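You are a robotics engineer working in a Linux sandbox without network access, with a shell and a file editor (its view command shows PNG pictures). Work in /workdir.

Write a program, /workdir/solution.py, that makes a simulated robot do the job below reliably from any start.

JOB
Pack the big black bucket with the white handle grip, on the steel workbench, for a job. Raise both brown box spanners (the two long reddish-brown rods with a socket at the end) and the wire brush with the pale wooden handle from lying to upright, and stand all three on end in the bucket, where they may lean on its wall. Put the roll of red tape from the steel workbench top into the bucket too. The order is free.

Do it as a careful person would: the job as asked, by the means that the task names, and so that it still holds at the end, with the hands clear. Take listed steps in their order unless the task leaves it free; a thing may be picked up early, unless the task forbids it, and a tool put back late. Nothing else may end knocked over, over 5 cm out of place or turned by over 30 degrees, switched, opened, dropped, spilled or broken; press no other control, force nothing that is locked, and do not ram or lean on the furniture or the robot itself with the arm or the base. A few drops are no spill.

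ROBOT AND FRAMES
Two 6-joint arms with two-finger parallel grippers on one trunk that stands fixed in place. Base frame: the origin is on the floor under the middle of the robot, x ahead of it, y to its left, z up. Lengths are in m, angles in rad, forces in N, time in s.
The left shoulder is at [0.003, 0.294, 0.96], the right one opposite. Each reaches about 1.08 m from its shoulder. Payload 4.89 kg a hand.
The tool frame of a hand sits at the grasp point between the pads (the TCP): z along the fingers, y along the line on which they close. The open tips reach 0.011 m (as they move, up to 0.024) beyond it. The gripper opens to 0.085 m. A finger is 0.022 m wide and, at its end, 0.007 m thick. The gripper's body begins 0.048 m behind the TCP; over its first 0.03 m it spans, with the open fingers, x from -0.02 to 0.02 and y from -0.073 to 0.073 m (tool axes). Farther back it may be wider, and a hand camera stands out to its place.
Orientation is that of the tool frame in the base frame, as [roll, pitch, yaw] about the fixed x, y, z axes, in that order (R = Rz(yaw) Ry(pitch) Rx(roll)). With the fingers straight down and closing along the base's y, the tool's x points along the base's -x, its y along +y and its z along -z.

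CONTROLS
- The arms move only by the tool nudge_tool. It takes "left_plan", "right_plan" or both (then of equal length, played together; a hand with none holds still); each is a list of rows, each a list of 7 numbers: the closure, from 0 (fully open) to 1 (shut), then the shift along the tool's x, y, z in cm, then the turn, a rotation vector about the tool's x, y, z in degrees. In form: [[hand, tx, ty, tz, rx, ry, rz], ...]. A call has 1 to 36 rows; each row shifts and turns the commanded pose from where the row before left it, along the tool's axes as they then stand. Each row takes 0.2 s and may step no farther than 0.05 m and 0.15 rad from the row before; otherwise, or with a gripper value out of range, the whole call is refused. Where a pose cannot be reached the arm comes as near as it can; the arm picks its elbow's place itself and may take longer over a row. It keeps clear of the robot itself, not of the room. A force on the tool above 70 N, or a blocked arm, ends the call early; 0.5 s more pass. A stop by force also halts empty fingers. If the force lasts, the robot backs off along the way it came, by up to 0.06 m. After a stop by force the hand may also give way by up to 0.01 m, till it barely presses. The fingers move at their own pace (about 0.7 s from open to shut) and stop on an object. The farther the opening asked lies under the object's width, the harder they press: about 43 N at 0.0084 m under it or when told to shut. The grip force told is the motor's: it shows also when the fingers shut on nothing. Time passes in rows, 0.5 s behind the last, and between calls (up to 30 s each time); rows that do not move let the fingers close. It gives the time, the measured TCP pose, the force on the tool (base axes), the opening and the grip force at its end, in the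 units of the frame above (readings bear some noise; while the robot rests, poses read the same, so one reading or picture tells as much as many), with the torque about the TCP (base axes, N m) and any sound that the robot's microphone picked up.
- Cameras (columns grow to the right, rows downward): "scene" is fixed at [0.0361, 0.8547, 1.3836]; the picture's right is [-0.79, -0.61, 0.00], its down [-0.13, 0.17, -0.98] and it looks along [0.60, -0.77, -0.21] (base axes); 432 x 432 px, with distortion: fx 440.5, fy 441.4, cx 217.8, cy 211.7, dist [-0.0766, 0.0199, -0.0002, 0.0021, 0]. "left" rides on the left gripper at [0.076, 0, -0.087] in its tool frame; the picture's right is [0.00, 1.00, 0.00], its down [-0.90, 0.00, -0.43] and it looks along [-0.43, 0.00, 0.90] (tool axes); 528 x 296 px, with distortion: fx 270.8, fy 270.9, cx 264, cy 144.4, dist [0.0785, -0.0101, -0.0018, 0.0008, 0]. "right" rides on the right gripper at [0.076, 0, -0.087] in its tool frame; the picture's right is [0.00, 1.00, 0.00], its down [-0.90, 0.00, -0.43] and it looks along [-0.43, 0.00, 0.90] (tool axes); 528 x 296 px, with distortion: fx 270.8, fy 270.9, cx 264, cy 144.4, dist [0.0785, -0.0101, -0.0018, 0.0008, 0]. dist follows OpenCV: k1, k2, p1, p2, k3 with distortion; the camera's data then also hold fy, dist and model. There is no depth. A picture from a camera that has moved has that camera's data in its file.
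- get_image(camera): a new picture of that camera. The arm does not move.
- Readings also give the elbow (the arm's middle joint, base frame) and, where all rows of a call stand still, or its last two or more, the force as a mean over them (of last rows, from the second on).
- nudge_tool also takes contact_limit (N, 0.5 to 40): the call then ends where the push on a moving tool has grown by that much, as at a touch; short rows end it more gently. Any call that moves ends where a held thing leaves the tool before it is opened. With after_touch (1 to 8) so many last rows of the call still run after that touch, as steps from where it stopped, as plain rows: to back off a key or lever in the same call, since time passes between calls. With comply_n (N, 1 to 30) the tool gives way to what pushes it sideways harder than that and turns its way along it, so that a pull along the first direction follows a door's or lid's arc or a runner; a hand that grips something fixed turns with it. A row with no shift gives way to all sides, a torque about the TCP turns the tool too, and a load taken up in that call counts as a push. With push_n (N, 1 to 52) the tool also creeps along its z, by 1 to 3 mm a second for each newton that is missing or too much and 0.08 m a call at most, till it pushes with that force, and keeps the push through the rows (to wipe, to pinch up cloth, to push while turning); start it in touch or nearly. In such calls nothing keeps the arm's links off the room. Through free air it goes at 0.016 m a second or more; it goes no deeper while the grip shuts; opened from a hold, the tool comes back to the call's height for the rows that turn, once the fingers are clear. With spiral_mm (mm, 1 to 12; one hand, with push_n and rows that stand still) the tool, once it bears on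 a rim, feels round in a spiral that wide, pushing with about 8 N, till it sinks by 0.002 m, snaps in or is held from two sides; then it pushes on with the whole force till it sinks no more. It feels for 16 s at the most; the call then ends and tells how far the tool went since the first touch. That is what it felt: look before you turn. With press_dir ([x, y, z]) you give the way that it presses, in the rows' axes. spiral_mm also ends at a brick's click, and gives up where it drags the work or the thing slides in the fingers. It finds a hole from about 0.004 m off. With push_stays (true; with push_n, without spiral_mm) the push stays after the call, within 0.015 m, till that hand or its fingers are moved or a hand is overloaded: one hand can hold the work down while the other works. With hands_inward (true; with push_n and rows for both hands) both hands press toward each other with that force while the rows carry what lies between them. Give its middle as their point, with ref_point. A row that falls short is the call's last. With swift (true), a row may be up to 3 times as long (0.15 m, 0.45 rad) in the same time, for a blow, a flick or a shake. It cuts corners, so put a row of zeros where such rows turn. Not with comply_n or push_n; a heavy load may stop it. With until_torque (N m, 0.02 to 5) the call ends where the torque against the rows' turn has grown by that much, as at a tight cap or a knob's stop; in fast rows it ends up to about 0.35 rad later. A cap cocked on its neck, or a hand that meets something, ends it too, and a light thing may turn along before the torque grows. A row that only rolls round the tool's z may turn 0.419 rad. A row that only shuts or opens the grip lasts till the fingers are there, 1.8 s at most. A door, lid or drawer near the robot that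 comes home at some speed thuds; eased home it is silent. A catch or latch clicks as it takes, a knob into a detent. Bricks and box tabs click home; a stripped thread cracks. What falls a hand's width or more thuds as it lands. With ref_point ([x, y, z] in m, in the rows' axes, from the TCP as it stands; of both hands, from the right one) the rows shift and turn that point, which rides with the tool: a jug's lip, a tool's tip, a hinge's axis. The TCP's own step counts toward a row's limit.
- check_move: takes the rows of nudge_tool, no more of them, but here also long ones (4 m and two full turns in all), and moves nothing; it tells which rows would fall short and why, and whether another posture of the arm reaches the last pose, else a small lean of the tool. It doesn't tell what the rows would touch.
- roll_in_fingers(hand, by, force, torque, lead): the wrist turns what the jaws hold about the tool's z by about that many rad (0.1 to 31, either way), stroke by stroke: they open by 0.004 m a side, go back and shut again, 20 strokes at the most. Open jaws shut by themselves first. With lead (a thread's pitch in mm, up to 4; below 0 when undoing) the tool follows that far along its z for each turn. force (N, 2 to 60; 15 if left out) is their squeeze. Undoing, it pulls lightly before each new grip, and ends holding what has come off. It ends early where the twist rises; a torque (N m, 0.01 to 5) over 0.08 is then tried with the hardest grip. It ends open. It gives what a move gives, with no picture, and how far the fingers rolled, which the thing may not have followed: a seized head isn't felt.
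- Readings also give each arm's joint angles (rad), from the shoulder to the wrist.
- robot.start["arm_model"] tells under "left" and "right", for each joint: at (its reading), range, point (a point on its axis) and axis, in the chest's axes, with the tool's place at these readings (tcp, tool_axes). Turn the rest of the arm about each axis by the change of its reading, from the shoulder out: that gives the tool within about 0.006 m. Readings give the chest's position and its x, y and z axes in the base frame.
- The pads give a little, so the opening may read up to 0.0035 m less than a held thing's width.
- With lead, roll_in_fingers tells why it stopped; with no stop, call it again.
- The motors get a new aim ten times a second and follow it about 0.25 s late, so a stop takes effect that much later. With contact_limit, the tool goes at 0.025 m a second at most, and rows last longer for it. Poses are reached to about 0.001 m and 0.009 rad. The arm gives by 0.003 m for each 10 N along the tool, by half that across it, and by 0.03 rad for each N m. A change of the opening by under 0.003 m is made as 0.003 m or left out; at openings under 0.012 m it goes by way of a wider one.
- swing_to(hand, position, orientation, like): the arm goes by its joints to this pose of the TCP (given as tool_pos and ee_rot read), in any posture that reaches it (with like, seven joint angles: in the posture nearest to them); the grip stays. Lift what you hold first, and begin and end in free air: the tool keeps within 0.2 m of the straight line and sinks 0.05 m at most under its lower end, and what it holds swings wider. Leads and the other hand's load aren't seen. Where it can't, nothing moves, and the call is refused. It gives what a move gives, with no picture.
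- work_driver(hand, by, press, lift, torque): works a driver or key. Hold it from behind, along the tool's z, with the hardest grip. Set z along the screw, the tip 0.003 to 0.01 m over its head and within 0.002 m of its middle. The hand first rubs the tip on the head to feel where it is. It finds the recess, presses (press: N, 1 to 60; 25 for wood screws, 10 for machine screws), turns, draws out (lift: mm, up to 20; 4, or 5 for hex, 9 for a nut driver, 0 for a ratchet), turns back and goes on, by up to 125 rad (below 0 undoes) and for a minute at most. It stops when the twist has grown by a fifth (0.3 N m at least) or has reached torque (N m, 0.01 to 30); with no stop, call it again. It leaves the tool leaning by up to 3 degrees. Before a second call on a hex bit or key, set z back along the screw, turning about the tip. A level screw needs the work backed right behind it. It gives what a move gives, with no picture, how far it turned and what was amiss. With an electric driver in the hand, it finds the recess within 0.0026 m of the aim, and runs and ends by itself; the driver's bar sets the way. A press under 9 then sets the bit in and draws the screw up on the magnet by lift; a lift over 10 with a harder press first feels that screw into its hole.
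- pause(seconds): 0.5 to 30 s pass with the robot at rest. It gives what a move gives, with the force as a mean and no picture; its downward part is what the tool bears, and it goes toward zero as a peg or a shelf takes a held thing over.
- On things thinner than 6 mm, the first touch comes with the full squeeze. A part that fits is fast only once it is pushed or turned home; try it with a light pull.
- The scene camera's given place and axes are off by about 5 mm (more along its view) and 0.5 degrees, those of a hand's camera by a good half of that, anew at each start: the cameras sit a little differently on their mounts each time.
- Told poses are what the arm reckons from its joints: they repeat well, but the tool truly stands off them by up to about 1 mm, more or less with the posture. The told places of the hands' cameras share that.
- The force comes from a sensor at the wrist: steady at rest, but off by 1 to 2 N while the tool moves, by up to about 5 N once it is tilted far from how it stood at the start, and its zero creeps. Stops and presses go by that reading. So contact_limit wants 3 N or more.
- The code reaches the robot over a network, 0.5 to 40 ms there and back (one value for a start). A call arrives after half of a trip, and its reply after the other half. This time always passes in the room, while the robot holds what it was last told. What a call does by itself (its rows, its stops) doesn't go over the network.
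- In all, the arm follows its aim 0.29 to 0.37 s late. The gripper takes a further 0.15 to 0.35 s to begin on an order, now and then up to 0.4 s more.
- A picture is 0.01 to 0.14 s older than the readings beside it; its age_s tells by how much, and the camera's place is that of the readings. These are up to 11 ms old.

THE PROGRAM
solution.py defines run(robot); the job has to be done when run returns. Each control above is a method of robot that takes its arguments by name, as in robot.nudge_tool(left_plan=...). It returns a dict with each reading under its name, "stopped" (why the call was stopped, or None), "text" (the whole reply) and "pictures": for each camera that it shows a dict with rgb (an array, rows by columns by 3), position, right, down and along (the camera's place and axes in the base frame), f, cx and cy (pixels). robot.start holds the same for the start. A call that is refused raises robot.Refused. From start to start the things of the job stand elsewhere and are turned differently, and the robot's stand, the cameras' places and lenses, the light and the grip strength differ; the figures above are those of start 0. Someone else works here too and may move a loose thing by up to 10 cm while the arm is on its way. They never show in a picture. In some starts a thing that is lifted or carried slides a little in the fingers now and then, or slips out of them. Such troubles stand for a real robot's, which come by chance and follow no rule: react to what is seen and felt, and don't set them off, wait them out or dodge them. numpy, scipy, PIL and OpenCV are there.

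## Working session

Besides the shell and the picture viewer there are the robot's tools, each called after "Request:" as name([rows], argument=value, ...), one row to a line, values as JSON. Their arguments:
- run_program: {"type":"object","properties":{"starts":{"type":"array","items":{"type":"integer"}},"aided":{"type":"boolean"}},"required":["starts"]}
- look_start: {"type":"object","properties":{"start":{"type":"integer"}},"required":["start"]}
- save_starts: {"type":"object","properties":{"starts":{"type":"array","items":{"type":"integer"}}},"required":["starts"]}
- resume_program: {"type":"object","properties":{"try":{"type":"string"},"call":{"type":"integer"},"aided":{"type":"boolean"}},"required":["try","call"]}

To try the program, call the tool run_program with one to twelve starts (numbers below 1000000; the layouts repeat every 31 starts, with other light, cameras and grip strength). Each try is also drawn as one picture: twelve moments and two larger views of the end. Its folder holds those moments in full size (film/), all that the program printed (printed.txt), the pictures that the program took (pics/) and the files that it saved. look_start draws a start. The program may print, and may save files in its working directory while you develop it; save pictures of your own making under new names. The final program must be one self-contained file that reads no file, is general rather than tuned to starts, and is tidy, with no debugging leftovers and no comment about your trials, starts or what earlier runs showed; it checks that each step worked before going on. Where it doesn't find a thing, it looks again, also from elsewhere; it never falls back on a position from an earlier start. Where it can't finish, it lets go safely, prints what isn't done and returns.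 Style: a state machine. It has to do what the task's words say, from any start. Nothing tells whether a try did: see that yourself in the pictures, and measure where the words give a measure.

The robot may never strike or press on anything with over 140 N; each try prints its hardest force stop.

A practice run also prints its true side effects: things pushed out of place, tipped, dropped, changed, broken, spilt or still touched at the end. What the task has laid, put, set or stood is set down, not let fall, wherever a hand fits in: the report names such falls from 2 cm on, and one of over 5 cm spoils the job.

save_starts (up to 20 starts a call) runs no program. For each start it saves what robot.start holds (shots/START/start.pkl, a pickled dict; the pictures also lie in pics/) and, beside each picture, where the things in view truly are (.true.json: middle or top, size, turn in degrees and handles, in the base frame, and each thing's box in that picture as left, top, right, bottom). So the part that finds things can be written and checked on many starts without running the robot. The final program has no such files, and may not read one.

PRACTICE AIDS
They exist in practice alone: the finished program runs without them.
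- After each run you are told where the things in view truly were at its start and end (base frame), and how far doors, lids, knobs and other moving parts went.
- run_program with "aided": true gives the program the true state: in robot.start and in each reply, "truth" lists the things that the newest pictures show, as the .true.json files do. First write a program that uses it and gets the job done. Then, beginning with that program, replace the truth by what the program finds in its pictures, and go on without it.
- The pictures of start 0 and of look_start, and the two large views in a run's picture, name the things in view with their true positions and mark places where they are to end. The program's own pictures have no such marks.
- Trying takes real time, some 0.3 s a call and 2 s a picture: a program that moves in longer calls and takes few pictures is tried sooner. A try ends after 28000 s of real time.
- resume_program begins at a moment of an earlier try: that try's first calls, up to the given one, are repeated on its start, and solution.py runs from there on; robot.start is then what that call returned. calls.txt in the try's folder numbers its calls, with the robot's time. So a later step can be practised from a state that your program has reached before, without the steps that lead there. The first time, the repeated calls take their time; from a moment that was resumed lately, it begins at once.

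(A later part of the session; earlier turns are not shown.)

View /workdir/v/b.png

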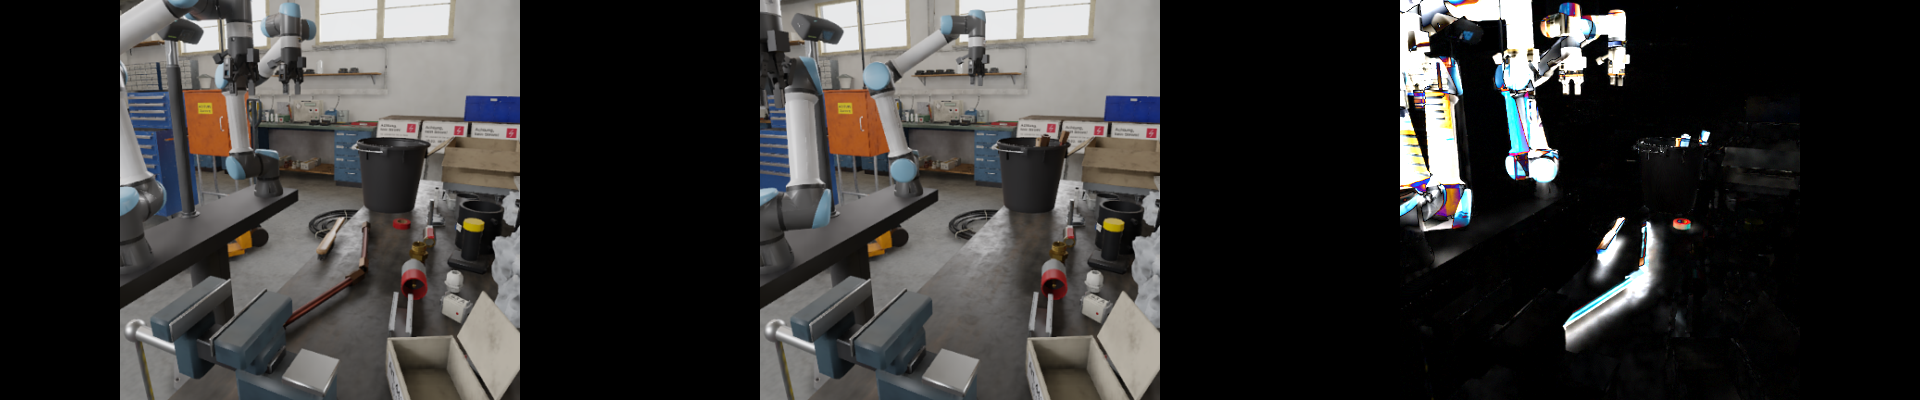

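```bash
cd /workdir; wc -l dev/*.py; cat dev/build.sh; cat dev/core.py
```

```text
    22 dev/c1.py
    21 dev/cam.py
   185 dev/core.py
    11 dev/e1.py
    22 dev/e2.py
    12 dev/e3.py
   493 dev/job.py
   279 dev/job_v1.py
    41 dev/lib0.py
    53 dev/log.py
   222 dev/plan.py
   383 dev/see.py
    14 dev/show.py
    31 dev/t1.py
    16 dev/t10.py
    13 dev/t11.py
    41 dev/t12.py
    18 dev/t13.py
    19 dev/t14.py
     9 dev/t15.py
    18 dev/t16.py
    18 dev/t17.py
    11 dev/t18.py
    16 dev/t19.py
    19 dev/t2.py
    24 dev/t20.py
    19 dev/t3.py
    21 dev/t4.py
    17 dev/t5.py
    25 dev/t6.py
    19 dev/t7.py
     9 dev/t8.py
    13 dev/t9.py
  2134 total
cd /workdir; cat dev/core.py dev/plan.py dev/see.py dev/job.py > solution.py; [ "$1" = final ] || cat dev/log.py >> solution.py; python3 -m py_compile solution.py
from collections import Counter
from dataclasses import dataclass, replace
from itertools import product

import cv2
import numpy as np
from scipy.spatial.transform import Rotation

UP = np.array([0.0, 0.0, 1.0])

# The bench and the things, in m.
BENCH = 0.85
FLOOR = BENCH + 0.004          # the bucket's inner bottom
RIM = BENCH + 0.265
CLUTTER = BENCH + 0.14         # loose things on the bench are no higher
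FLOOR_RADIUS = 0.100
RIM_RADIUS = 0.126             # inside the rim
OPENING = 0.085


def flat(heading):
    """The level unit vector at a heading (degrees)."""
    a = np.radians(heading)
    return np.stack([np.cos(a), np.sin(a), np.zeros_like(a)], -1)


def heading_of(v):
    return float(np.degrees(np.arctan2(v[1], v[0])) % 360)


def pose(position, heading, tilt):
    """A tool pose: the camera's side faces the heading, and the fingers are
    tilted from straight down toward that side. The jaws always close level."""
    return np.array([*position, heading, tilt], float)


def shifted(p, by):
    return p + np.array([*by, 0.0, 0.0])


def axes_of(poses):
    """The tool's x, y, z as columns, for one pose or many."""
    side, t = flat(poses[..., 3]), np.radians(poses[..., 4:5])
    x = np.cos(t) * side + np.sin(t) * UP
    z = np.sin(t) * side - np.cos(t) * UP
    return np.stack([x, np.cross(z, x), z], -1)


def sample(ways, step=0.04, turn=6.5):
    """Poses along a way, no farther apart than step (m) and turn (degrees)."""
    out = [ways[0]]
    for a, b in zip(ways[:-1], ways[1:]):
        d = b - a
        n = int(np.ceil(max(np.linalg.norm(d[:3]) / step, np.linalg.norm(d[3:]) / turn, 1)))
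        out += [a + d * (i + 1) / n for i in range(n)]
    return np.array(out)


def segment_distance(points, a, b):
    t = np.clip((points - a) @ (b - a) / ((b - a) @ (b - a)), 0, 1)
    return np.linalg.norm(points - a - t[..., None] * (b - a), axis=-1)


def bucket_distance(points, centre):
    """How far points are from the bucket's wall, rim and handle."""
    rz = np.stack([np.linalg.norm(points[..., :2] - centre[:2], axis=-1), points[..., 2]], -1)
    wall = segment_distance(rz, np.array([FLOOR_RADIUS + 0.002, BENCH]),
                            np.array([RIM_RADIUS + 0.002, RIM - 0.002])) - 0.002
    lip = np.linalg.norm(rz - [0.143, RIM - 0.017], axis=-1) - 0.016
    return np.minimum(wall, lip)


def hand_spheres(width):
    """Spheres (x, y, z, radius in the tool frame) that cover the hand."""
    tip = 0.024 - 0.013 * (width / OPENING) ** 2.5
    spheres = [(0, 0, -0.07, 0.028), (0.083, 0, -0.098, 0.024), (-0.04, 0, -0.102, 0.026)]
    spheres += [(0, 0, z, 0.04) for z in (-0.12, -0.15, -0.18, -0.21, -0.242, -0.262)]
    for s in (-1, 1):
        spheres += [(x, s * (width / 2 + 0.005), tip - 0.005, 0.006) for x in (-0.006, 0.006)]
        spheres += [(0, s * (width / 2 + 0.005), tip - 0.025, 0.012),
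                    (0, s * (width / 2 + 0.016), tip - 0.052, 0.018),
                    (0, s * 0.054, -0.072, 0.02)]
    return np.array(spheres)


class Arm:
    """One arm: its geometry, its readings and its moves."""

    def __init__(self, robot, name):
        self.robot, self.name, self.reading = robot, name, robot.start
        model = robot.start["arm_model"][name]
        points, axes = np.array(model["point"]), np.array(model["axis"])
        self.base = points[0] + robot.start["chest position"]
        across = (points - points[0]) @ axes[1]
        in_plane = points - across[:, None] * axes[1]
        self.upper = np.linalg.norm(in_plane[3] - in_plane[1])
        self.fore = np.linalg.norm(in_plane[4] - in_plane[3])
        self.fore_offset, self.wrist_offset = across[4], across[5]
        self.wrist_link = abs((points[6] - points[5]) @ axes[5])
        self.hand_length = (model["tcp"] - points[5]) @ np.array(model["tool_axes"][2])
        self.closure = 0.0
        self.pose = pose(self.position, heading_of(self.axes[:, 0]), 0)

    @property
    def position(self):
        return np.array(self.reading[self.name + "_tool_pos"])

    @property
    def axes(self):
        return Rotation.from_euler("xyz", self.reading[self.name + "_ee_rot"]).as_matrix()

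    @property
    def width(self):
        return self.reading[self.name + "_gripper_width"]

    def body(self, poses, width):
        """Spheres that cover hand, wrist and forearm at these poses, and how far within reach each pose is."""
        frames, tcp = axes_of(poses), poses[:, :3]
        z = frames[..., 2]
        wrist = tcp - self.hand_length * z
        out = wrist - self.base
        span = np.maximum(np.linalg.norm(out[:, :2], axis=1), 0.2)
        swing = np.degrees(np.arctan2(out[:, 1], out[:, 0]) - np.arcsin(self.wrist_offset / span))
        ahead, left = flat(swing), flat(swing + 90)
        link = np.cross(z, left)
        bend = np.linalg.norm(link, axis=1, keepdims=True)
        link /= np.maximum(bend, 1e-6)
        corner = wrist - self.wrist_link * link
        end = corner + (self.fore_offset - self.wrist_offset) * left
        r, h = ((end - self.base) * ahead).sum(1), end[:, 2] - self.base[2]
        reach = np.hypot(r, h)
        cosine = (self.upper ** 2 + reach ** 2 - self.fore ** 2) / (2 * self.upper * reach)
        lift = (np.arctan2(h, r) + np.arccos(np.clip(cosine, -1, 1)))[:, None]
        elbow = self.base + self.fore_offset * left + self.upper * (np.cos(lift) * ahead + np.sin(lift) * UP)
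        roll = np.arctan2((frames[..., 1] * link).sum(1), -(frames[..., 0] * link).sum(1))
        slack = np.min([self.upper + self.fore - 0.01 - reach, reach - 0.3,
                        0.1 * (2.85 - np.abs(roll)), 0.1 * (bend[:, 0] - 0.3)], 0)
        hand = hand_spheres(width)
        links = [wrist + (corner - wrist) * t for t in (0.33, 0.67, 1)]
        links += [corner + (end - corner) * t for t in np.linspace(0.2, 1.16, 6)]
        links += [end + (elbow - end) * t for t in np.linspace(0.06, 1, 14)]
        centres = np.concatenate([tcp[:, None] + hand[:, :3] @ frames.transpose(0, 2, 1), np.stack(links, 1)], 1)
        return centres, np.r_[hand[:, 3], np.full(len(links), 0.041)], slack

    def within_reach(self, p):
        """The pose, drawn in toward the arm's base as far as is needed to reach it with ease."""
        inward = 0.01 * flat(heading_of(self.base - p[:3]))
        options = np.array([shifted(p, steps * inward) for steps in range(30)])
        return options[np.argmax(self.body(options, 0)[2] > 0.008)]

    def play(self, rows, **options):
        """Run rows, in as many calls as they need; returns why they were stopped, if so."""
        for i in range(0, len(rows), 36):
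            plan = [[float(v) for v in row] for row in rows[i:i + 36]]
            self.reading = self.robot.nudge_tool(**{self.name + "_plan": plan}, **options)
            if self.reading["stopped"]:
                return self.reading["stopped"]
        return None

    def move(self, *ways, step=0.04, turn=6.5, **options):
        """Follow the ways; returns whether the last one was reached."""
        poses = sample([self.pose, *ways], step, turn)[1:]
        position, frame, rows = self.position, self.axes, []
        for p, goal in zip(poses, axes_of(poses)):
            spin = Rotation.from_matrix(frame.T @ goal).as_rotvec(degrees=True)
            rows.append([self.closure, *(100 * frame.T @ (p[:3] - position)), *spin])
            position, frame = p[:3], goal
        self.stopped = self.play(rows, **options)
        x = self.axes[:, 0]
        heading = heading_of(np.cross(self.axes[:, 1], -UP))
        heading += 360 * round((poses[np.argmin(np.linalg.norm(poses[:, :3] - self.position, axis=1))][3] - heading) / 360)
        self.pose = pose(self.position, heading, np.degrees(np.arctan2(x[2], x @ flat(heading))))
        miss = self.pose - ways[-1]
        return not self.stopped and np.linalg.norm(miss[:3]) < 0.006 and np.abs(miss[3:]).max() < 3

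    def rest(self):
        self.play([[self.closure, 0, 0, 0, 0, 0, 0]])

    def open_to(self, width):
        self.closure = float(np.clip(1 - width / OPENING, 0, 1))
        self.rest()

    def look(self):
        picture = self.robot.get_image(camera=self.name)["pictures"][self.name]
        return View(picture, self.position, self.axes, self.width)
```

```bash
cd /workdir; cat dev/plan.py
```

```text
@dataclass(frozen=True)
class Shape:
    """A thing as it may lie on the bench, in m. Along a rod, places count from its middle toward its foot."""

    kind: str
    length: float
    outline: tuple      # places and half-widths, seen from above
    face: float         # the height of what is seen of it
    level: float        # the height of the part that is gripped
    rise: float         # of the TCP over that part
    openings: tuple     # to come with: the usual one, and one for tight places
    widths: tuple       # the least and the largest opening that holds it
    to_carry: tuple = (0.0,)    # places to grip it, the best first
    to_raise: float = 0.0
    tilt: float = 0.0           # the best one of the fingers to carry it, in degrees
    lean: float = 0.0           # in the bucket, in degrees

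    @property
    def radius(self):
        return max(self.outline[1])


TAPE = Shape("tape", 0.0, ((0.0,), (0.029,)), 0.017, 0.0095, 0.0155, (0.08, 0.074), (0.05, 0.064))
SPANNER = Shape("spanner", 0.31, ((-0.112, -0.108, 0.108, 0.112), (0.015, 0.0089, 0.0089, 0.015)),
                0.016, 0.015, 0.014, (0.044, 0.032), (0.012, 0.036), (0.0, -0.02, 0.02, -0.04, 0.04), -0.025, 20, 14)
BRUSH = Shape("brush", 0.266, ((-0.13, -0.015, 0.01), (0.012, 0.0097, 0.015)),
              0.037, 0.033, 0.008, (0.05, 0.034), (0.009, 0.036), (-0.028, -0.05, 0.03, -0.07), -0.05, 20, 17)
BRUSH_ON_BACK = replace(BRUSH, face=0.013, level=0.007, rise=0.0205, to_raise=-0.04, tilt=5)
BRUSH_ON_SIDE = replace(BRUSH, outline=((0.0, 0.012), (0.007, 0.03)), face=0.024, level=0.015, rise=0.014,
                        openings=(0.044, 0.03), to_carry=(-0.028, -0.05, -0.07))
ROD_TILT = 40       # of the fingers toward a rod's foot when it is taken up to be raised
TAPE_TILT = -14


class Thing:
    """A thing on the bench: its middle and, if it is a rod, the heading of its foot."""

    def __init__(self, shape, centre, heading=0.0, score=1.0, template=None):
        self.shape, self.kind, self.heading, self.score, self.template = shape, shape.kind, heading, score, template
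        self.centre = np.array([centre[0], centre[1], BENCH + shape.level])

    def at(self, centre, heading):
        return Thing(self.shape, centre, heading, self.score, self.template)

    def line(self):
        return self.centre + np.linspace(-0.5, 0.5, 15)[:, None] * self.shape.length * flat(self.heading)

    def distance(self, points):
        """From its outline, seen from above."""
        offset = (points - self.centre) * [1, 1, 0]
        if self.kind == "tape":
            return np.linalg.norm(offset, axis=-1) - self.shape.radius
        along, across = offset @ flat(self.heading), offset @ flat(self.heading + 90)
        beyond = np.abs(along) - self.shape.length / 2
        beside = np.abs(across) - np.interp(along, *self.shape.outline)
        return np.where(beyond > 0, np.hypot(beyond, np.maximum(beside, 0)), beside)

    def __str__(self):
        return "%s at (%.2f, %.2f)" % (self.kind, *self.centre[:2])


class Grasp:
    """How a hand takes a thing, and how the thing then lies in the tool frame.

    back: the camera faces away from the thing's heading. place: where the fingers are, along the thing."""

    def __init__(self, arm, thing, back, tilt, place, opening):
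        self.arm, self.thing, self.shape = arm, thing, thing.shape
        self.back, self.place, self.opening = back, place, opening
        spot = thing.centre + place * flat(thing.heading) + self.shape.rise * UP
        self.pose = pose(spot, (thing.heading + back) % 360, tilt)
        self.centre = (thing.centre - spot) @ axes_of(self.pose)
        self.slant = tilt       # of a rod, from the tool's x toward its z
        self.near = shifted(self.pose, 0.05 * UP)
        self.lifted = shifted(self.pose, 0.085 * UP)
        self.over = shifted(self.pose, 0.19 * UP)
        self.room = -1.0

    def of(self, thing, room):
        """The same grasp of the thing where it lies now."""
        return Grasp(self.arm, thing, self.back, self.pose[4], self.place, self.opening).choose_approach(room)

    def laying(self, thing, room):
        """The grasp that lays the thing there: as level as the arm can hold it, the way it sits in the hand now."""
        for tilt in np.linspace(self.slant, self.pose[4], 4):
            target = Grasp(self.arm, thing, self.back, tilt, self.place, self.opening)
            if target.choose_approach(room).room > 0.012 or tilt == self.pose[4]:
                return target

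    @property
    def forward(self):
        return np.array([np.cos(np.radians(self.slant)), 0, np.sin(np.radians(self.slant))])

    def ends(self):
        """The end on the camera's side, then the other one."""
        return self.centre + np.outer([0.5, -0.5], self.forward) * self.shape.length

    def spheres(self, poses):
        return poses[:, None, :3] + np.linspace(*self.ends(), 14) @ axes_of(poses).transpose(0, 2, 1)

    def fingers(self):
        """Points on the outer sides of the open fingers, at their tips and at their roots."""
        points = [(x, s * (self.opening / 2 + y), z) for s in (-1, 1) for x in (-0.011, 0.011)
                  for y, z in ((0.001, 0.02), (0.007, 0.02), (0.009, -0.005))]
        return self.pose[:3] + np.array(points) @ axes_of(self.pose).T

    def choose_approach(self, room):
        """Come from above, or at a slant where that leaves more room."""
        inward, back = flat(heading_of(self.arm.base - self.pose[:3])), -axes_of(self.pose)[:, 2]
        away = flat(heading_of(self.pose[:3] - room.bucket))
        for side in (0 * UP, 0.04 * inward, 0.08 * inward, 0.04 * away, 0.2 * (back - back[2] * UP)):
            over = shifted(self.pose, side + 0.19 * UP)
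            gap = min(room.clearance(self.arm, [over, self.near, self.pose], self.opening),
                      room.clearance(self.arm, [over, self.near], 0, self) + 0.005)
            if min(gap, 0.04) > min(self.room, 0.04) + 0.003:
                self.room, self.over = gap, over
            if gap > 0.04:
                break
        return self


class Room:
    """What the arms keep clear of: the bucket and what stands in it."""

    def __init__(self, bucket):
        self.bucket = bucket
        self.standing = []      # the rods' feet and tops, from the bucket's middle
        self.tape = None        # the tape's middle, likewise

    def gaps(self, arm, poses, width, held=None, floor=0.0):
        """The room at each pose. One near the end of the arm's reach has little, one beyond it none."""
        centres, radii, slack = arm.body(poses, width)
        if held:
            load = held.spheres(poses)
            centres = np.concatenate([centres, load], 1)
            radii = np.r_[radii, np.full(load.shape[1], held.shape.radius)]
        room = np.minimum(bucket_distance(centres, self.bucket), centres[..., 2] - floor)
        for foot, top in self.standing:
            room = np.minimum(room, segment_distance(centres, self.bucket + foot, self.bucket + top) - 0.014)
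        return np.minimum((room - radii).min(1), 0.01 + 4 * slack)

    def clearance(self, arm, ways, width, held=None, floor=0.0):
        """The least room along a way."""
        return float(self.gaps(arm, sample(ways, 0.02, 4), width, held, floor).min())

    def route(self, arm, start, goal, held=None):
        """Waypoints through free air, over whatever lies on the bench, or None.

        Two waypoints are drawn at random again and again, each time around the best ones so far."""
        def cost(vias):
            ends = np.broadcast_to(np.array([start, goal]), vias.shape)
            corners = np.concatenate([ends[:, :1], vias, ends[:, 1:]], 1)
            legs = np.diff(corners, axis=1)
            poses = (corners[:, :-1, None] + legs[:, :, None] * np.linspace(0.04, 0.96, 12)[:, None]).reshape(-1, 5)
            tight = np.maximum(0.05 - self.gaps(arm, poses, arm.width, held, CLUTTER), 0) / 0.02
            if held:
                tight += np.maximum(self.bucket[0] - 0.05 - poses[:, 0], 0) / 0.06
            length = np.linalg.norm(legs * [1, 1, 1, 0.002, 0.003], axis=-1)
            return ((1 + (tight ** 3).reshape(*length.shape, -1).mean(-1)) * (length + 0.03)).sum(1)

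        if self.clearance(arm, [start, goal], arm.width, held, CLUTTER) > 0.04:
            return [goal]
        needed = min(self.gaps(arm, np.array([start, goal]), arm.width, held, CLUTTER).min() - 0.005, 0.015)
        random = np.random.default_rng(0)
        for boldness in (1, 1.5, 2):
            best = start + np.array([[0.3], [0.7]]) * (goal - start)
            spread = boldness * np.array([0.06, 0.08, 0.07, 30, 20])
            for _ in range(9):
                vias = best + spread * random.normal(size=(70, 2, 5))
                vias[0] = best
                vias = vias[np.argsort(cost(vias))[:10]]
                best, spread = vias[0], 0.5 * spread + 0.4 * vias.std(0)
            if self.clearance(arm, [start, *best, goal], arm.width, held, CLUTTER) > needed:
                return [*best, goal]
        return None

    def grasps(self, arm, thing, packing):
        """The grasps that this arm can make. packing: ones that serve to put the thing in the bucket."""
        shape = thing.shape
        if thing.kind == "tape":
            options = [(h, t, 0.0) for h in range(30, 331, 15) for t in ((TAPE_TILT,) if packing else (0, 15, -15, 28, -28))]
        elif packing:
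            options = [(0, ROD_TILT, shape.to_raise)] + [(180, ROD_TILT, -shape.to_raise)] * (thing.kind == "spanner")
        else:
            options = [(back, t, place) for back in (0, 180) for t in (5, 20, 35) for place in shape.to_carry]
        grasps = [Grasp(arm, thing, *option, shape.openings[0]).choose_approach(self) for option in options]
        return [grasp for grasp in grasps if grasp.room > 0.012]

    def tape_way(self, grasp):
        """Poses that put the tape's low edge on the bucket's bottom with the most room, and that room."""
        options = []
        for tilt, heading, dx, dy in product((19, 20.5, 22), (145, 153, 161), (-0.034, -0.03, -0.026), (-0.021, -0.017, -0.013)):
            slope = np.radians(tilt - grasp.slant)
            level = FLOOR + TAPE.radius * np.sin(slope) + TAPE.level * np.cos(slope)
            end = pose(self.bucket + [dx, dy, level], heading, tilt)
            end = shifted(end, -axes_of(end) @ grasp.centre)
            ways = [pose(self.bucket + [-0.04, -0.02, RIM + 0.08], heading, tilt), shifted(end, 0.1 * UP), end]
            options.append((ways, self.clearance(grasp.arm, ways, 0.07)))
        return max(options, key=lambda option: option[1])

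    def rod_way(self, grasp, side, lean):
        """Poses that bring a rod in over the rim and stand it leaning toward the wall
        on this side (a heading), and the room that they leave."""
        def at(foot, angle, heading=side + 180):
            p = pose(foot, heading, grasp.slant - 90 + angle)
            return shifted(p, -axes_of(p) @ grasp.ends()[0])

        base = self.bucket + (FLOOR + 0.004) * UP
        out = RIM_RADIUS - 0.019 - (RIM - FLOOR) * np.tan(np.radians(lean))
        spot = base + out * flat(side)
        inside = [at(base + (out - 0.03) * flat(side) + 0.13 * UP, lean - 6),
                  at(spot + 0.06 * UP - 0.004 * flat(side), lean - 3), at(spot, lean)]
        entries = [at(self.bucket + [-0.03, 0, RIM + 0.07], 4, 180 + share * side) for share in (1, 0.6, 0.3)]
        rooms = [min(self.clearance(grasp.arm, [entry, *inside[:2]], 0.025, grasp), 0.02) for entry in entries]
        room = min(max(rooms), self.clearance(grasp.arm, inside[1:], grasp.opening))
        if self.tape is not None:
            room = min(room, np.linalg.norm((spot - self.bucket - self.tape)[:2]) - 0.038)
        for foot, _ in self.standing:
            room = min(room, np.linalg.norm((spot - self.bucket - foot)[:2]) - 0.028)
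        return [entries[np.argmax(rooms)], *inside], room
```

```bash
cd /workdir; cat dev/see.py
```

```text
def ramp(values, low, high):
    return np.clip((values - low) / (high - low), 0, 1)


def grid(xs, ys, z):
    return np.stack(np.meshgrid(xs, ys, [z], indexing="ij"), -1)[:, :, 0]


class View:
    """A hand camera's picture, in which points of the room can be looked up."""

    def __init__(self, picture, position, axes, width):
        self.picture, self.position, self.axes = picture, position, axes
        self.rgb = np.asarray(picture["rgb"], np.float32)
        self.free = np.ones(self.rgb.shape[:2], np.float32)
        tip = 0.026 - 0.013 * (width / OPENING) ** 2.5
        for side in (-1, 1):
            pad = [(x, side * (width / 2 + y), z) for x in (-0.013, 0.013) for y in (-0.003, 0.014) for z in (tip, -0.04)]
            link = [(x, side * y, z) for x in (-0.02, 0.02) for y in (width / 2 - 0.004, width / 2 + 0.04) for z in (tip - 0.04, -0.06)]
            for box in (pad, link):
                corners = self.project(position + np.array(box) @ axes.T)[0]
                cv2.fillConvexPoly(self.free, cv2.convexHull(corners.astype(np.int32)), 0)

    def project(self, points):
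        p = self.picture
        d = points - p["position"]
        depth = np.maximum(d @ p["along"], 1e-3)
        x, y = d @ p["right"] / depth, d @ p["down"] / depth
        r2 = np.minimum(x * x + y * y, 3)
        k1, k2, p1, p2, k3 = p.get("dist", np.zeros(5))
        scale = 1 + r2 * (k1 + r2 * (k2 + r2 * k3))
        u = p["cx"] + p["f"] * (x * scale + 2 * p1 * x * y + p2 * (r2 + 2 * x * x))
        v = p["cy"] + p.get("fy", p["f"]) * (y * scale + p1 * (r2 + 2 * y * y) + 2 * p2 * x * y)
        return np.clip(np.stack([u, v], -1), -5000, 5000).astype(np.float32), depth > 0.01

    def colours(self, points):
        """The logarithm of the colour at a 2-D array of points, and where it is seen."""
        pixels, ahead = self.project(points)
        rgb = cv2.remap(self.rgb, pixels, None, cv2.INTER_LINEAR, borderMode=cv2.BORDER_REPLICATE)
        return np.log(rgb + 6), ahead & (cv2.remap(self.free, pixels, None, cv2.INTER_LINEAR) > 0.99)

    def bench_colour(self, strip):
        """The usual colour at these points of the bench."""
        colour, seen = self.colours(strip[None])
        colour = colour[seen] if seen.sum() > 50 else np.log(self.rgb + 6).reshape(-1, 3)
        grey = colour[:, 1:2]
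        return np.median(colour - grey, 0) + np.median(grey)


def evidence(colour):
    """How much the colours of a plan, taken against the bench's, look like each material."""
    r, g, b = np.moveaxis(colour.astype(np.float32), -1, 0)
    red, warm, yellow = r - g, r - b, g - b
    plain = ramp(yellow, 0.55, 0.4)
    rough = [cv2.GaussianBlur(np.abs(slope), (0, 0), 1.5) for slope in np.gradient(g)]
    return dict(tape=ramp(red, 0.3, 0.55),
                shaft=ramp(red, 0.1, 0.24),
                brown=ramp(warm, 0.12, 0.26) * plain,
                wood=ramp(g, 0.22, 0.45) * ramp(warm, 0.0, 0.1) * ramp(red, 0.32, 0.22) * plain,
                wire=ramp(np.minimum(*rough), 0.035, 0.075))


def patch(material, weight, along, across, sides=(-1, 1)):
    """Template points that fill bands beside a rod's axis."""
    u = np.linspace(*along, max(3, int(abs(along[1] - along[0]) / 0.008)))
    v = np.linspace(*across, 4)
    return material, weight, np.array([(a, s * b) for a in u for b in v for s in sides])


def ring(material, weight, inner, outer):
    points = [r * flat(a)[:2] for r in np.linspace(inner, outer, 5) for a in np.arange(0.0, 360, 10)]
    return material, weight, np.array(points)


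def both_ends(material, weight, along, across):
    return [patch(material, weight / 2, (s * along[0], s * along[1]), across) for s in (-1, 1)]


# Where the materials of a thing are (+) and are not (-), for each way that it may lie.
BRUSH_ENDS = [*both_ends("wood", 0.25, (0.117, 0.131), (0.001, 0.006)),
              *both_ends("wood", -0.35, (0.135, 0.154), (0.001, 0.007))]
TEMPLATES = [
    (TAPE, [ring("tape", 1, 0.018, 0.029), ring("tape", -0.5, 0.004, 0.015), ring("tape", -0.6, 0.031, 0.041)]),
    (SPANNER, [patch("shaft", 0.6, (-0.106, 0.106), (0.001, 0.009)),
               patch("shaft", -0.4, (-0.106, 0.106), (0.012, 0.022)),
               *both_ends("brown", -0.3, (0.07, 0.106), (0.0115, 0.015)),
               *both_ends("brown", 0.15, (0.114, 0.154), (0.002, 0.009)),
               *both_ends("brown", 0.25, (0.114, 0.154), (0.0105, 0.0135)),
               *both_ends("brown", -0.25, (0.158, 0.172), (0.002, 0.012)),
               *both_ends("brown", -0.15, (0.114, 0.154), (0.018, 0.027))]),
    (BRUSH, [patch("wood", 0.3, (-0.115, -0.006), (0.002, 0.009)),
             patch("wood", -0.45, (-0.125, -0.006), (0.012, 0.022)),
             patch("wood", 0.2, (0.006, 0.115), (0.002, 0.008)),
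             patch("wire", -0.3, (0.02, 0.115), (0.001, 0.006)),
             patch("wood", 0.25, (0.006, 0.115), (0.0095, 0.014)),
             patch("wood", -0.45, (0.006, 0.125), (0.0165, 0.028)), *BRUSH_ENDS]),
    (BRUSH_ON_BACK, [patch("wood", 0.45, (-0.128, 0.008), (0.002, 0.009)),
                     patch("wood", -0.45, (-0.125, -0.006), (0.012, 0.022)),
                     patch("wood", 0.1, (-0.131, -0.117), (0.001, 0.006)),
                     patch("wood", -0.2, (-0.154, -0.135), (0.001, 0.007)),
                     patch("wire", -0.2, (-0.1, 0.002), (0.001, 0.004)),
                     patch("wire", 0.35, (0.018, 0.12), (0.001, 0.009)),
                     patch("wood", 0.1, (0.006, 0.115), (0.0115, 0.014)),
                     patch("wood", -0.3, (0.006, 0.125), (0.02, 0.03))]),
    *[(BRUSH_ON_SIDE, [patch("wood", 0.5, (-0.115, 0.115), (0.001, 0.0055)),
                       patch("wood", -0.4, (-0.125, -0.006), (0.0085, 0.015)),
                       patch("wood", -0.3, (0.006, 0.125), (0.009, 0.018), (-side,)),
                       patch("wire", 0.25, (0.018, 0.12), (0.011, 0.028), (side,)),
                       patch("wood", -0.15, (0.018, 0.12), (0.009, 0.015), (side,)), *BRUSH_ENDS]) for side in (-1, 1)],
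]


class Plan:
    """Views laid together on a level plane over a piece of the bench."""

    CELL = 0.0015

    def __init__(self, views, low, high, height, strip):
        self.low = np.array(low[:2])
        points = grid(np.arange(low[0], high[0], self.CELL), np.arange(low[1], high[1], self.CELL), BENCH + height)
        self.maps, total = {}, 1e-6
        for view in views:
            colour, seen = view.colours(points)
            rays = view.picture["position"] - points
            weight = seen * (rays[..., 2] / np.linalg.norm(rays, axis=-1)) ** 8
            total = total + weight
            for name, value in evidence(colour - view.bench_colour(strip)).items():
                self.maps[name] = self.maps.get(name, 0) + weight * value
        self.maps = {name: (value / total).astype(np.float32) for name, value in self.maps.items()}
        self.maps["hidden"] = (total < 1e-5).astype(np.float32)

    def read(self, name, places, offsets):
        """A map's values at offsets (along, across) from places (x, y, heading)."""
        c, s = np.cos(np.radians(places[:, 2:])), np.sin(np.radians(places[:, 2:]))
        x = places[:, 0:1] + c * offsets[:, 0] - s * offsets[:, 1] - self.low[0]
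        y = places[:, 1:2] + s * offsets[:, 0] + c * offsets[:, 1] - self.low[1]
        return np.vstack([cv2.remap(self.maps[name], (y[i:i + 20000] / self.CELL).astype(np.float32),
                                    (x[i:i + 20000] / self.CELL).astype(np.float32), cv2.INTER_LINEAR)
                          for i in range(0, len(places), 20000)])

    def score(self, parts, places, every=1):
        return sum(weight * self.read(name, places, points[::every]).mean(1) for name, weight, points in parts)

    def polish(self, parts, place, along=True):
        """The best fit near a place, and its score. What is out of sight counts as if it fitted well."""
        hidden = [("hidden", 0.8 * weight, points) for _, weight, points in parts if weight > 0]
        steps = np.array(list(product((-2, -1, 0, 1, 2) if along else (0,), (-1, 0, 1), (-1, 0, 1))), float)
        for size in (0.004, 0.004, 0.003, 0.002, 0.002, 0.001, 0.001, 0.0005):
            places = place + size * np.c_[steps[:, :2] @ flat(place[2] + np.array([0, 90]))[:, :2], 400 * steps[:, 2]]
            place = places[(self.score(parts + hidden, places) - 0.5 * size * np.abs(steps).sum(1)).argmax()]
        seen = 1 - self.score(hidden, place[None])[0] / 0.8
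        return place, float(self.score(parts, place[None])[0] / max(seen, 0.6 if along else 0.2))


def matches(shape, parts, views, low, high, strip, least):
    """Up to three fits of one template with their middles between two corners."""
    margin = shape.length / 2 + 0.045
    plan = Plan(views, np.array(low[:2]) - margin, np.array(high[:2]) + margin, shape.face, strip)
    size = 41 if shape is TAPE else 7
    cells = np.argwhere(cv2.blur(plan.maps[parts[0][0]], (size, size))[::4, ::4] > 0.3)
    spots = plan.low + 4 * plan.CELL * cells
    spots = spots[((spots > low[:2]) & (spots < high[:2])).all(1)]
    headings = np.arange(0.0, {"tape": 1, "spanner": 180, "brush": 360}[shape.kind], 4)
    places = np.array([(*spot, heading) for spot in spots for heading in headings])
    scores = plan.score(parts, places, every=3) if len(places) else np.zeros(1)
    found = []
    while scores.max() > 0.7 * least and len(found) < 3:
        place, score = plan.polish(parts, places[scores.argmax()])
        reach = flat(place[2])[:2] * (shape.length * 0.85 + 0.01)
        turned = np.abs((places[:, 2] - place[2] + 90) % 180 - 90)
        scores[scores.argmax()] = 0
        scores[(segment_distance(places[:, :2], place[:2] - reach, place[:2] + reach) < 0.02) & (turned < 14)] = 0
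        if score > least:
            found.append(Thing(shape, place, 0.0 if shape is TAPE else place[2] % 360, score, parts))
    return found


def find(kind, views, low, high, strip, least=0.45):
    """The things of this kind that the views show, whole or in part, between two corners; best first."""
    found = [thing for shape, parts in TEMPLATES if shape.kind == kind
             for thing in matches(shape, parts, views, low, high, strip, least)]
    kept = []
    for thing in sorted(found, key=lambda t: -t.score):
        if all((other.distance(thing.line()) < 0.002).mean() < 0.4 for other in kept):
            kept.append(thing)
    return kept


def find_again(thing, view, strip, close):
    """The thing as the view shows it, or None if it no longer lies about where it was.

    A close view shows too little of a rod to tell its place lengthwise."""
    plan = Plan([view], thing.centre - 0.22, thing.centre + 0.22, thing.shape.face, strip)
    start = np.array([*thing.centre[:2], thing.heading])
    place, score = plan.polish(thing.template, start, along=not close or thing.shape is TAPE)
    again = Thing(thing.shape, place, 0.0 if thing.shape is TAPE else place[2], score, thing.template)
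    return again if score > 0.43 and np.linalg.norm(again.centre - thing.centre) < (0.012 if close else 0.025) else None


def sit_in_hand(view, grasp):
    """A held rod's middle and slant in the tool frame, and how well they fit.

    The rod runs up the middle of the picture, and its width in each row tells how far off it is there."""
    def peaks(image, noise):
        slope = np.abs(np.gradient(np.atleast_3d(cv2.GaussianBlur(image, (0, 0), sigmaX=0.6, sigmaY=2.0)), axis=1)).max(-1)
        return (slope / (cv2.dilate(slope, np.ones((1, 9))) + noise)) ** 2

    def edges_at(columns, halves):
        v = np.broadcast_to(rows, halves.shape).astype(np.float32)
        return sum(cv2.remap(edges, (columns + s * halves).astype(np.float32), v, cv2.INTER_LINEAR) for s in (-1, 1)) / 2

    rgb, picture, shape = view.rgb, view.picture, grasp.shape
    hue = (rgb[..., 0] - rgb[..., 1 if shape is SPANNER else 2]) / (rgb.mean(-1) + 25)
    edges = peaks(rgb, 4) + peaks(hue, 0.03)
    camera = (picture["position"] - view.position) @ view.axes
    ahead, down = picture["along"] @ view.axes, picture["down"] @ view.axes
    rays = ahead + np.linspace(-0.5, 0.5, 56)[:, None] * down
    column, rows = view.project(picture["position"] + rays @ view.axes.T)[0].T
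    scale = view.project(picture["position"] + (rays + [0, 0.1, 0]) @ view.axes.T)[0][:, 0] - column

    halves = np.repeat(np.arange(10, 42, 0.5)[:, None], len(rows), 1)
    lines = [column + np.linspace(near * 0.7 + skew, near, len(rows)) for near in np.arange(-12, 12.1) for skew in np.arange(-6, 6.1)]
    column = max(lines, key=lambda line: cv2.blur(edges_at(line, halves), (7, 1)).max(0).sum())

    turns, sinks, slides = np.array(list(product(np.arange(-60, 61.0), np.arange(-0.008, 0.0161, 0.002), np.arange(-0.024, 0.0241, 0.006)))).T
    slants = grasp.pose[4] + turns
    forward = np.stack([np.cos(np.radians(slants)), 0 * slants, np.sin(np.radians(slants))], -1)
    normal = np.cross(forward, [0, 1, 0])
    sign = -1 if grasp.back else 1
    centres = (shape.rise + sinks)[:, None] * normal + (slides - sign * grasp.place)[:, None] * forward
    lift = {BRUSH: 0.004, BRUSH_ON_BACK: 0.004}.get(shape, 0.0)
    depth = (((centres - camera) * normal).sum(1) - lift)[:, None] / np.maximum(normal @ rays.T, 0.05)
    along = sign * (((camera - centres) * forward).sum(1)[:, None] + depth * (forward @ rays.T))
    half = 0.975 * np.interp(along, *shape.outline) * scale / 0.1 / np.maximum(depth, 0.02)
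    fit = (edges_at(column, half) * (np.abs(along) < shape.length / 2)).mean(1)
    best = (fit - 6 * np.abs(sinks) - 1.0 * np.abs(slides) - 0.001 * np.abs(turns)).argmax()
    return centres[best], slants[best] + 1.5, float(fit[best])


def find_bucket(view, around, reach):
    """The middle of the bucket's rim near a place, and how plain the rim is there.

    The rim is the first edge met going out from the smooth inside: its inner edge on the
    camera's side and its outer edge on the far side."""
    cell = 0.0015
    span = np.arange(-reach - 0.16, reach + 0.16, cell)
    colour, seen = view.colours(grid(around[0] + span, around[1] + span, RIM - 0.002))
    seen = cv2.erode(seen.astype(np.uint8), np.ones((7, 7))).astype(np.float32)
    colour = cv2.GaussianBlur(np.log(np.exp(colour) + 15), (0, 0), 1.0)
    slope_x, slope_y = (g * seen[..., None] for g in np.gradient(colour, axis=(0, 1)))
    light = colour.mean(-1)
    dark = ramp(light, np.percentile(light, 60), np.percentile(light, 60) - 0.6) * seen
    rays = flat(np.arange(0.0, 360, 3))[:, :2]

    def at(image, offsets, radius):
        cells = ((offsets[:, None] + radius[..., None] * rays - span[0]) / cell).astype(np.float32)
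        return cv2.remap(image.astype(np.float32), cells[..., 1], cells[..., 0], cv2.INTER_LINEAR)

    def edge(offsets, radius):
        outward = at(slope_x, offsets, radius) * rays[:, :1] + at(slope_y, offsets, radius) * rays[:, 1:]
        return np.tanh(np.abs(outward).max(-1) / 0.09)

    def score(offsets, scale):
        to_camera = view.picture["position"][:2] - around[:2] - offsets
        near = ramp(to_camera @ rays.T, 0.0, 0.08)
        radius = scale * (0.137 - 0.006 * near)
        within = np.maximum(edge(offsets, radius - 0.0055), edge(offsets, radius - 0.01))
        inside = at(dark, offsets, 0.4 * radius) + at(dark, offsets, 0.8 * radius)
        return (edge(offsets, radius) - 0.6 * within - 0.3 * edge(offsets, 0.8 * radius) + 0.1 * inside).mean(1)

    best = (0.0, np.zeros(2))
    for size, step, scales in ((reach, 0.004, (1,)), (0.01, 0.0007, (0.98, 0.99, 1, 1.01, 1.02))):
        steps = np.arange(-size, size + 1e-6, step)
        offsets = best[1] + grid(steps, steps, 0)[..., :2].reshape(-1, 2)
        scores = np.max([score(offsets, scale) for scale in scales], 0)
        best = (float(scores.max()), offsets[scores.argmax()])
    return np.array([*(around[:2] + best[1]), 0.0]), best[0]


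class Contents:
    """Finds things in the bucket, one after the other, as narrow warm or light patches in views from above."""

    def __init__(self, views, bucket):
        def narrow(image):
            levels = np.clip(128 + 50 * (image - np.median(image)), 0, 255).astype(np.uint8)
            return (levels - cv2.medianBlur(levels, 51).astype(np.float32)) / 50

        self.views, self.bucket, self.maps = views, bucket, []
        for view in views:
            r, g, b = np.moveaxis(np.log(cv2.GaussianBlur(view.rgb, (0, 0), 1.2) + 10), -1, 0)
            warm, light = ramp(narrow(r - b), 0.08, 0.24), ramp(narrow(g), 0.2, 0.55)
            self.maps.append(2 * np.dstack([np.maximum(warm, ramp(light, 0.5, 1)), light]) - 1)

    def read(self, points, kind):
        """For each view: from -1 to 1 whether such a thing shows at the points."""
        for view, image in zip(self.views, self.maps):
            pixels, image = view.project(self.bucket + points)[0], image[..., int(kind == "brush")].copy()
            yield np.vstack([cv2.remap(image, pixels[i:i + 20000], None, cv2.INTER_LINEAR) for i in range(0, len(pixels), 20000)])

    def claim(self, points, radius):
        """What has been explained speaks neither for nor against another thing."""
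        for view, image in zip(self.views, self.maps):
            for point in self.bucket + points:
                size = radius * view.picture["f"] / np.linalg.norm(point - view.picture["position"])
                cv2.circle(image, tuple(int(round(v)) for v in view.project(point)[0]), int(size + 3), (0, 0), -1)

    @staticmethod
    def disc(radius, step, z):
        points = grid(np.arange(-radius, radius, step), np.arange(-radius, radius, step), z).reshape(-1, 3)
        return points[np.linalg.norm(points[:, :2], axis=1) < radius]

    def tape(self):
        """The tape's middle, and the score of that fit."""
        spots, circle = self.disc(0.078, 0.003, FLOOR + TAPE.face), flat(np.arange(0.0, 360, 15))
        scores = sum(weight * values.mean(1) / len(self.views) for radius, weight in ((0.023, 0.5), (0.008, -0.25), (0.04, -0.25))
                     for values in self.read(spots[:, None] + radius * circle, "tape"))
        self.claim(spots[[scores.argmax()]], TAPE.radius)
        return spots[scores.argmax()], float(scores.max())

    def rod(self, shape):
        """The foot and top of the rod that explains the most, and how well its top shows. The depths are dim and count for less."""
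        shares = np.linspace(0.02, 0.97, 14)

        def lines(ends):
            feet, out = ends[:, :2], ends[:, 2:] - ends[:, :2]
            rise = np.sqrt(np.maximum(shape.length ** 2 - (out ** 2).sum(1), 0))
            points = np.c_[feet, np.full(len(feet), FLOOR)][:, None] + shares[:, None] * np.c_[out, rise][:, None]
            wall = np.interp(points[..., 2], [FLOOR, RIM, RIM + 0.01], [FLOOR_RADIUS - 0.005, RIM_RADIUS, 1])
            return points[(np.linalg.norm(points[..., :2], axis=-1) < wall).all(1)]

        def rate(points):
            gain = 0
            for view, values in zip(self.views, self.read(points + 0.006 * flat(137.0 * np.arange(len(shares))), shape.kind)):
                spans = np.linalg.norm(np.diff(view.project(self.bucket + points[:, [0, -1]])[0], axis=1), axis=-1)[:, 0] + 30
                gain = gain + spans * np.maximum(values, -shares).mean(1)
            return gain

        feet, tops = self.disc(0.092, 0.011, 0)[:, :2], self.disc(0.145, 0.009, 0)[:, :2]
        points = lines(np.c_[np.repeat(feet, len(tops), 0), np.tile(tops, (len(feet), 1))])
        for step in (0.004, 0.002):
            line = points[rate(points).argmax()]
            points = lines(line[[0, -1], :2].ravel() + step * np.array(list(product((-2, -1, 0, 1, 2), repeat=4))))
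        line = points[rate(points).argmax()]
        top = line[-4:, None] + (0.005 if shape is BRUSH else 0.009) * flat(np.arange(0.0, 360, 45))
        score = np.mean([np.maximum(values, 0).mean() for values in self.read(top, shape.kind)])
        self.claim(np.linspace(line[0], line[-1], 30), 0.02)
        return (line[0], line[-1]), float(score)


class Clutter:
    """How far each spot of the bench is from anything that does not look like bare bench."""

    CELL = 0.003

    def __init__(self, views, low, high, strip):
        self.low = np.array(low[:2])
        self.points = grid(np.arange(low[0], high[0], self.CELL), np.arange(low[1], high[1], self.CELL), BENCH)
        self.bare = np.zeros(self.points.shape[:2], bool)
        steepest = np.zeros(self.points.shape[:2])
        for view in views:
            colour, seen = view.colours(self.points)
            colour = cv2.GaussianBlur(colour - view.bench_colour(strip), (0, 0), 1.0)
            slope = np.hypot(*np.gradient(colour, axis=(0, 1))).max(-1)
            bare = (slope < 0.085) & (np.ptp(colour, axis=-1) < 0.25) & (np.abs(colour[..., 1]) < 0.6)
            rays = view.picture["position"] - self.points
            steep = cv2.erode(seen.astype(np.uint8), np.ones((7, 7))) * rays[..., 2] / np.linalg.norm(rays, axis=-1)
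            self.bare = np.where(steep > steepest, bare, self.bare)
            steepest = np.maximum(steep, steepest)
        self.bare |= self.points[..., 0] < strip[:, 0].min()

    def apart_from(self, things):
        """A function that tells the free distance at points, as if these things were not there."""
        bare = self.bare.copy()
        for thing in things:
            bare |= thing.distance(self.points) < 0.022
        free = cv2.distanceTransform(np.pad(bare, 1).astype(np.uint8), cv2.DIST_L2, 3) * self.CELL

        def distance(points):
            cells = np.clip(np.round((points[..., :2] - self.low) / self.CELL).astype(int) + 1, 0, np.array(free.shape) - 1)
            return free[cells[..., 0], cells[..., 1]]
        return distance
```

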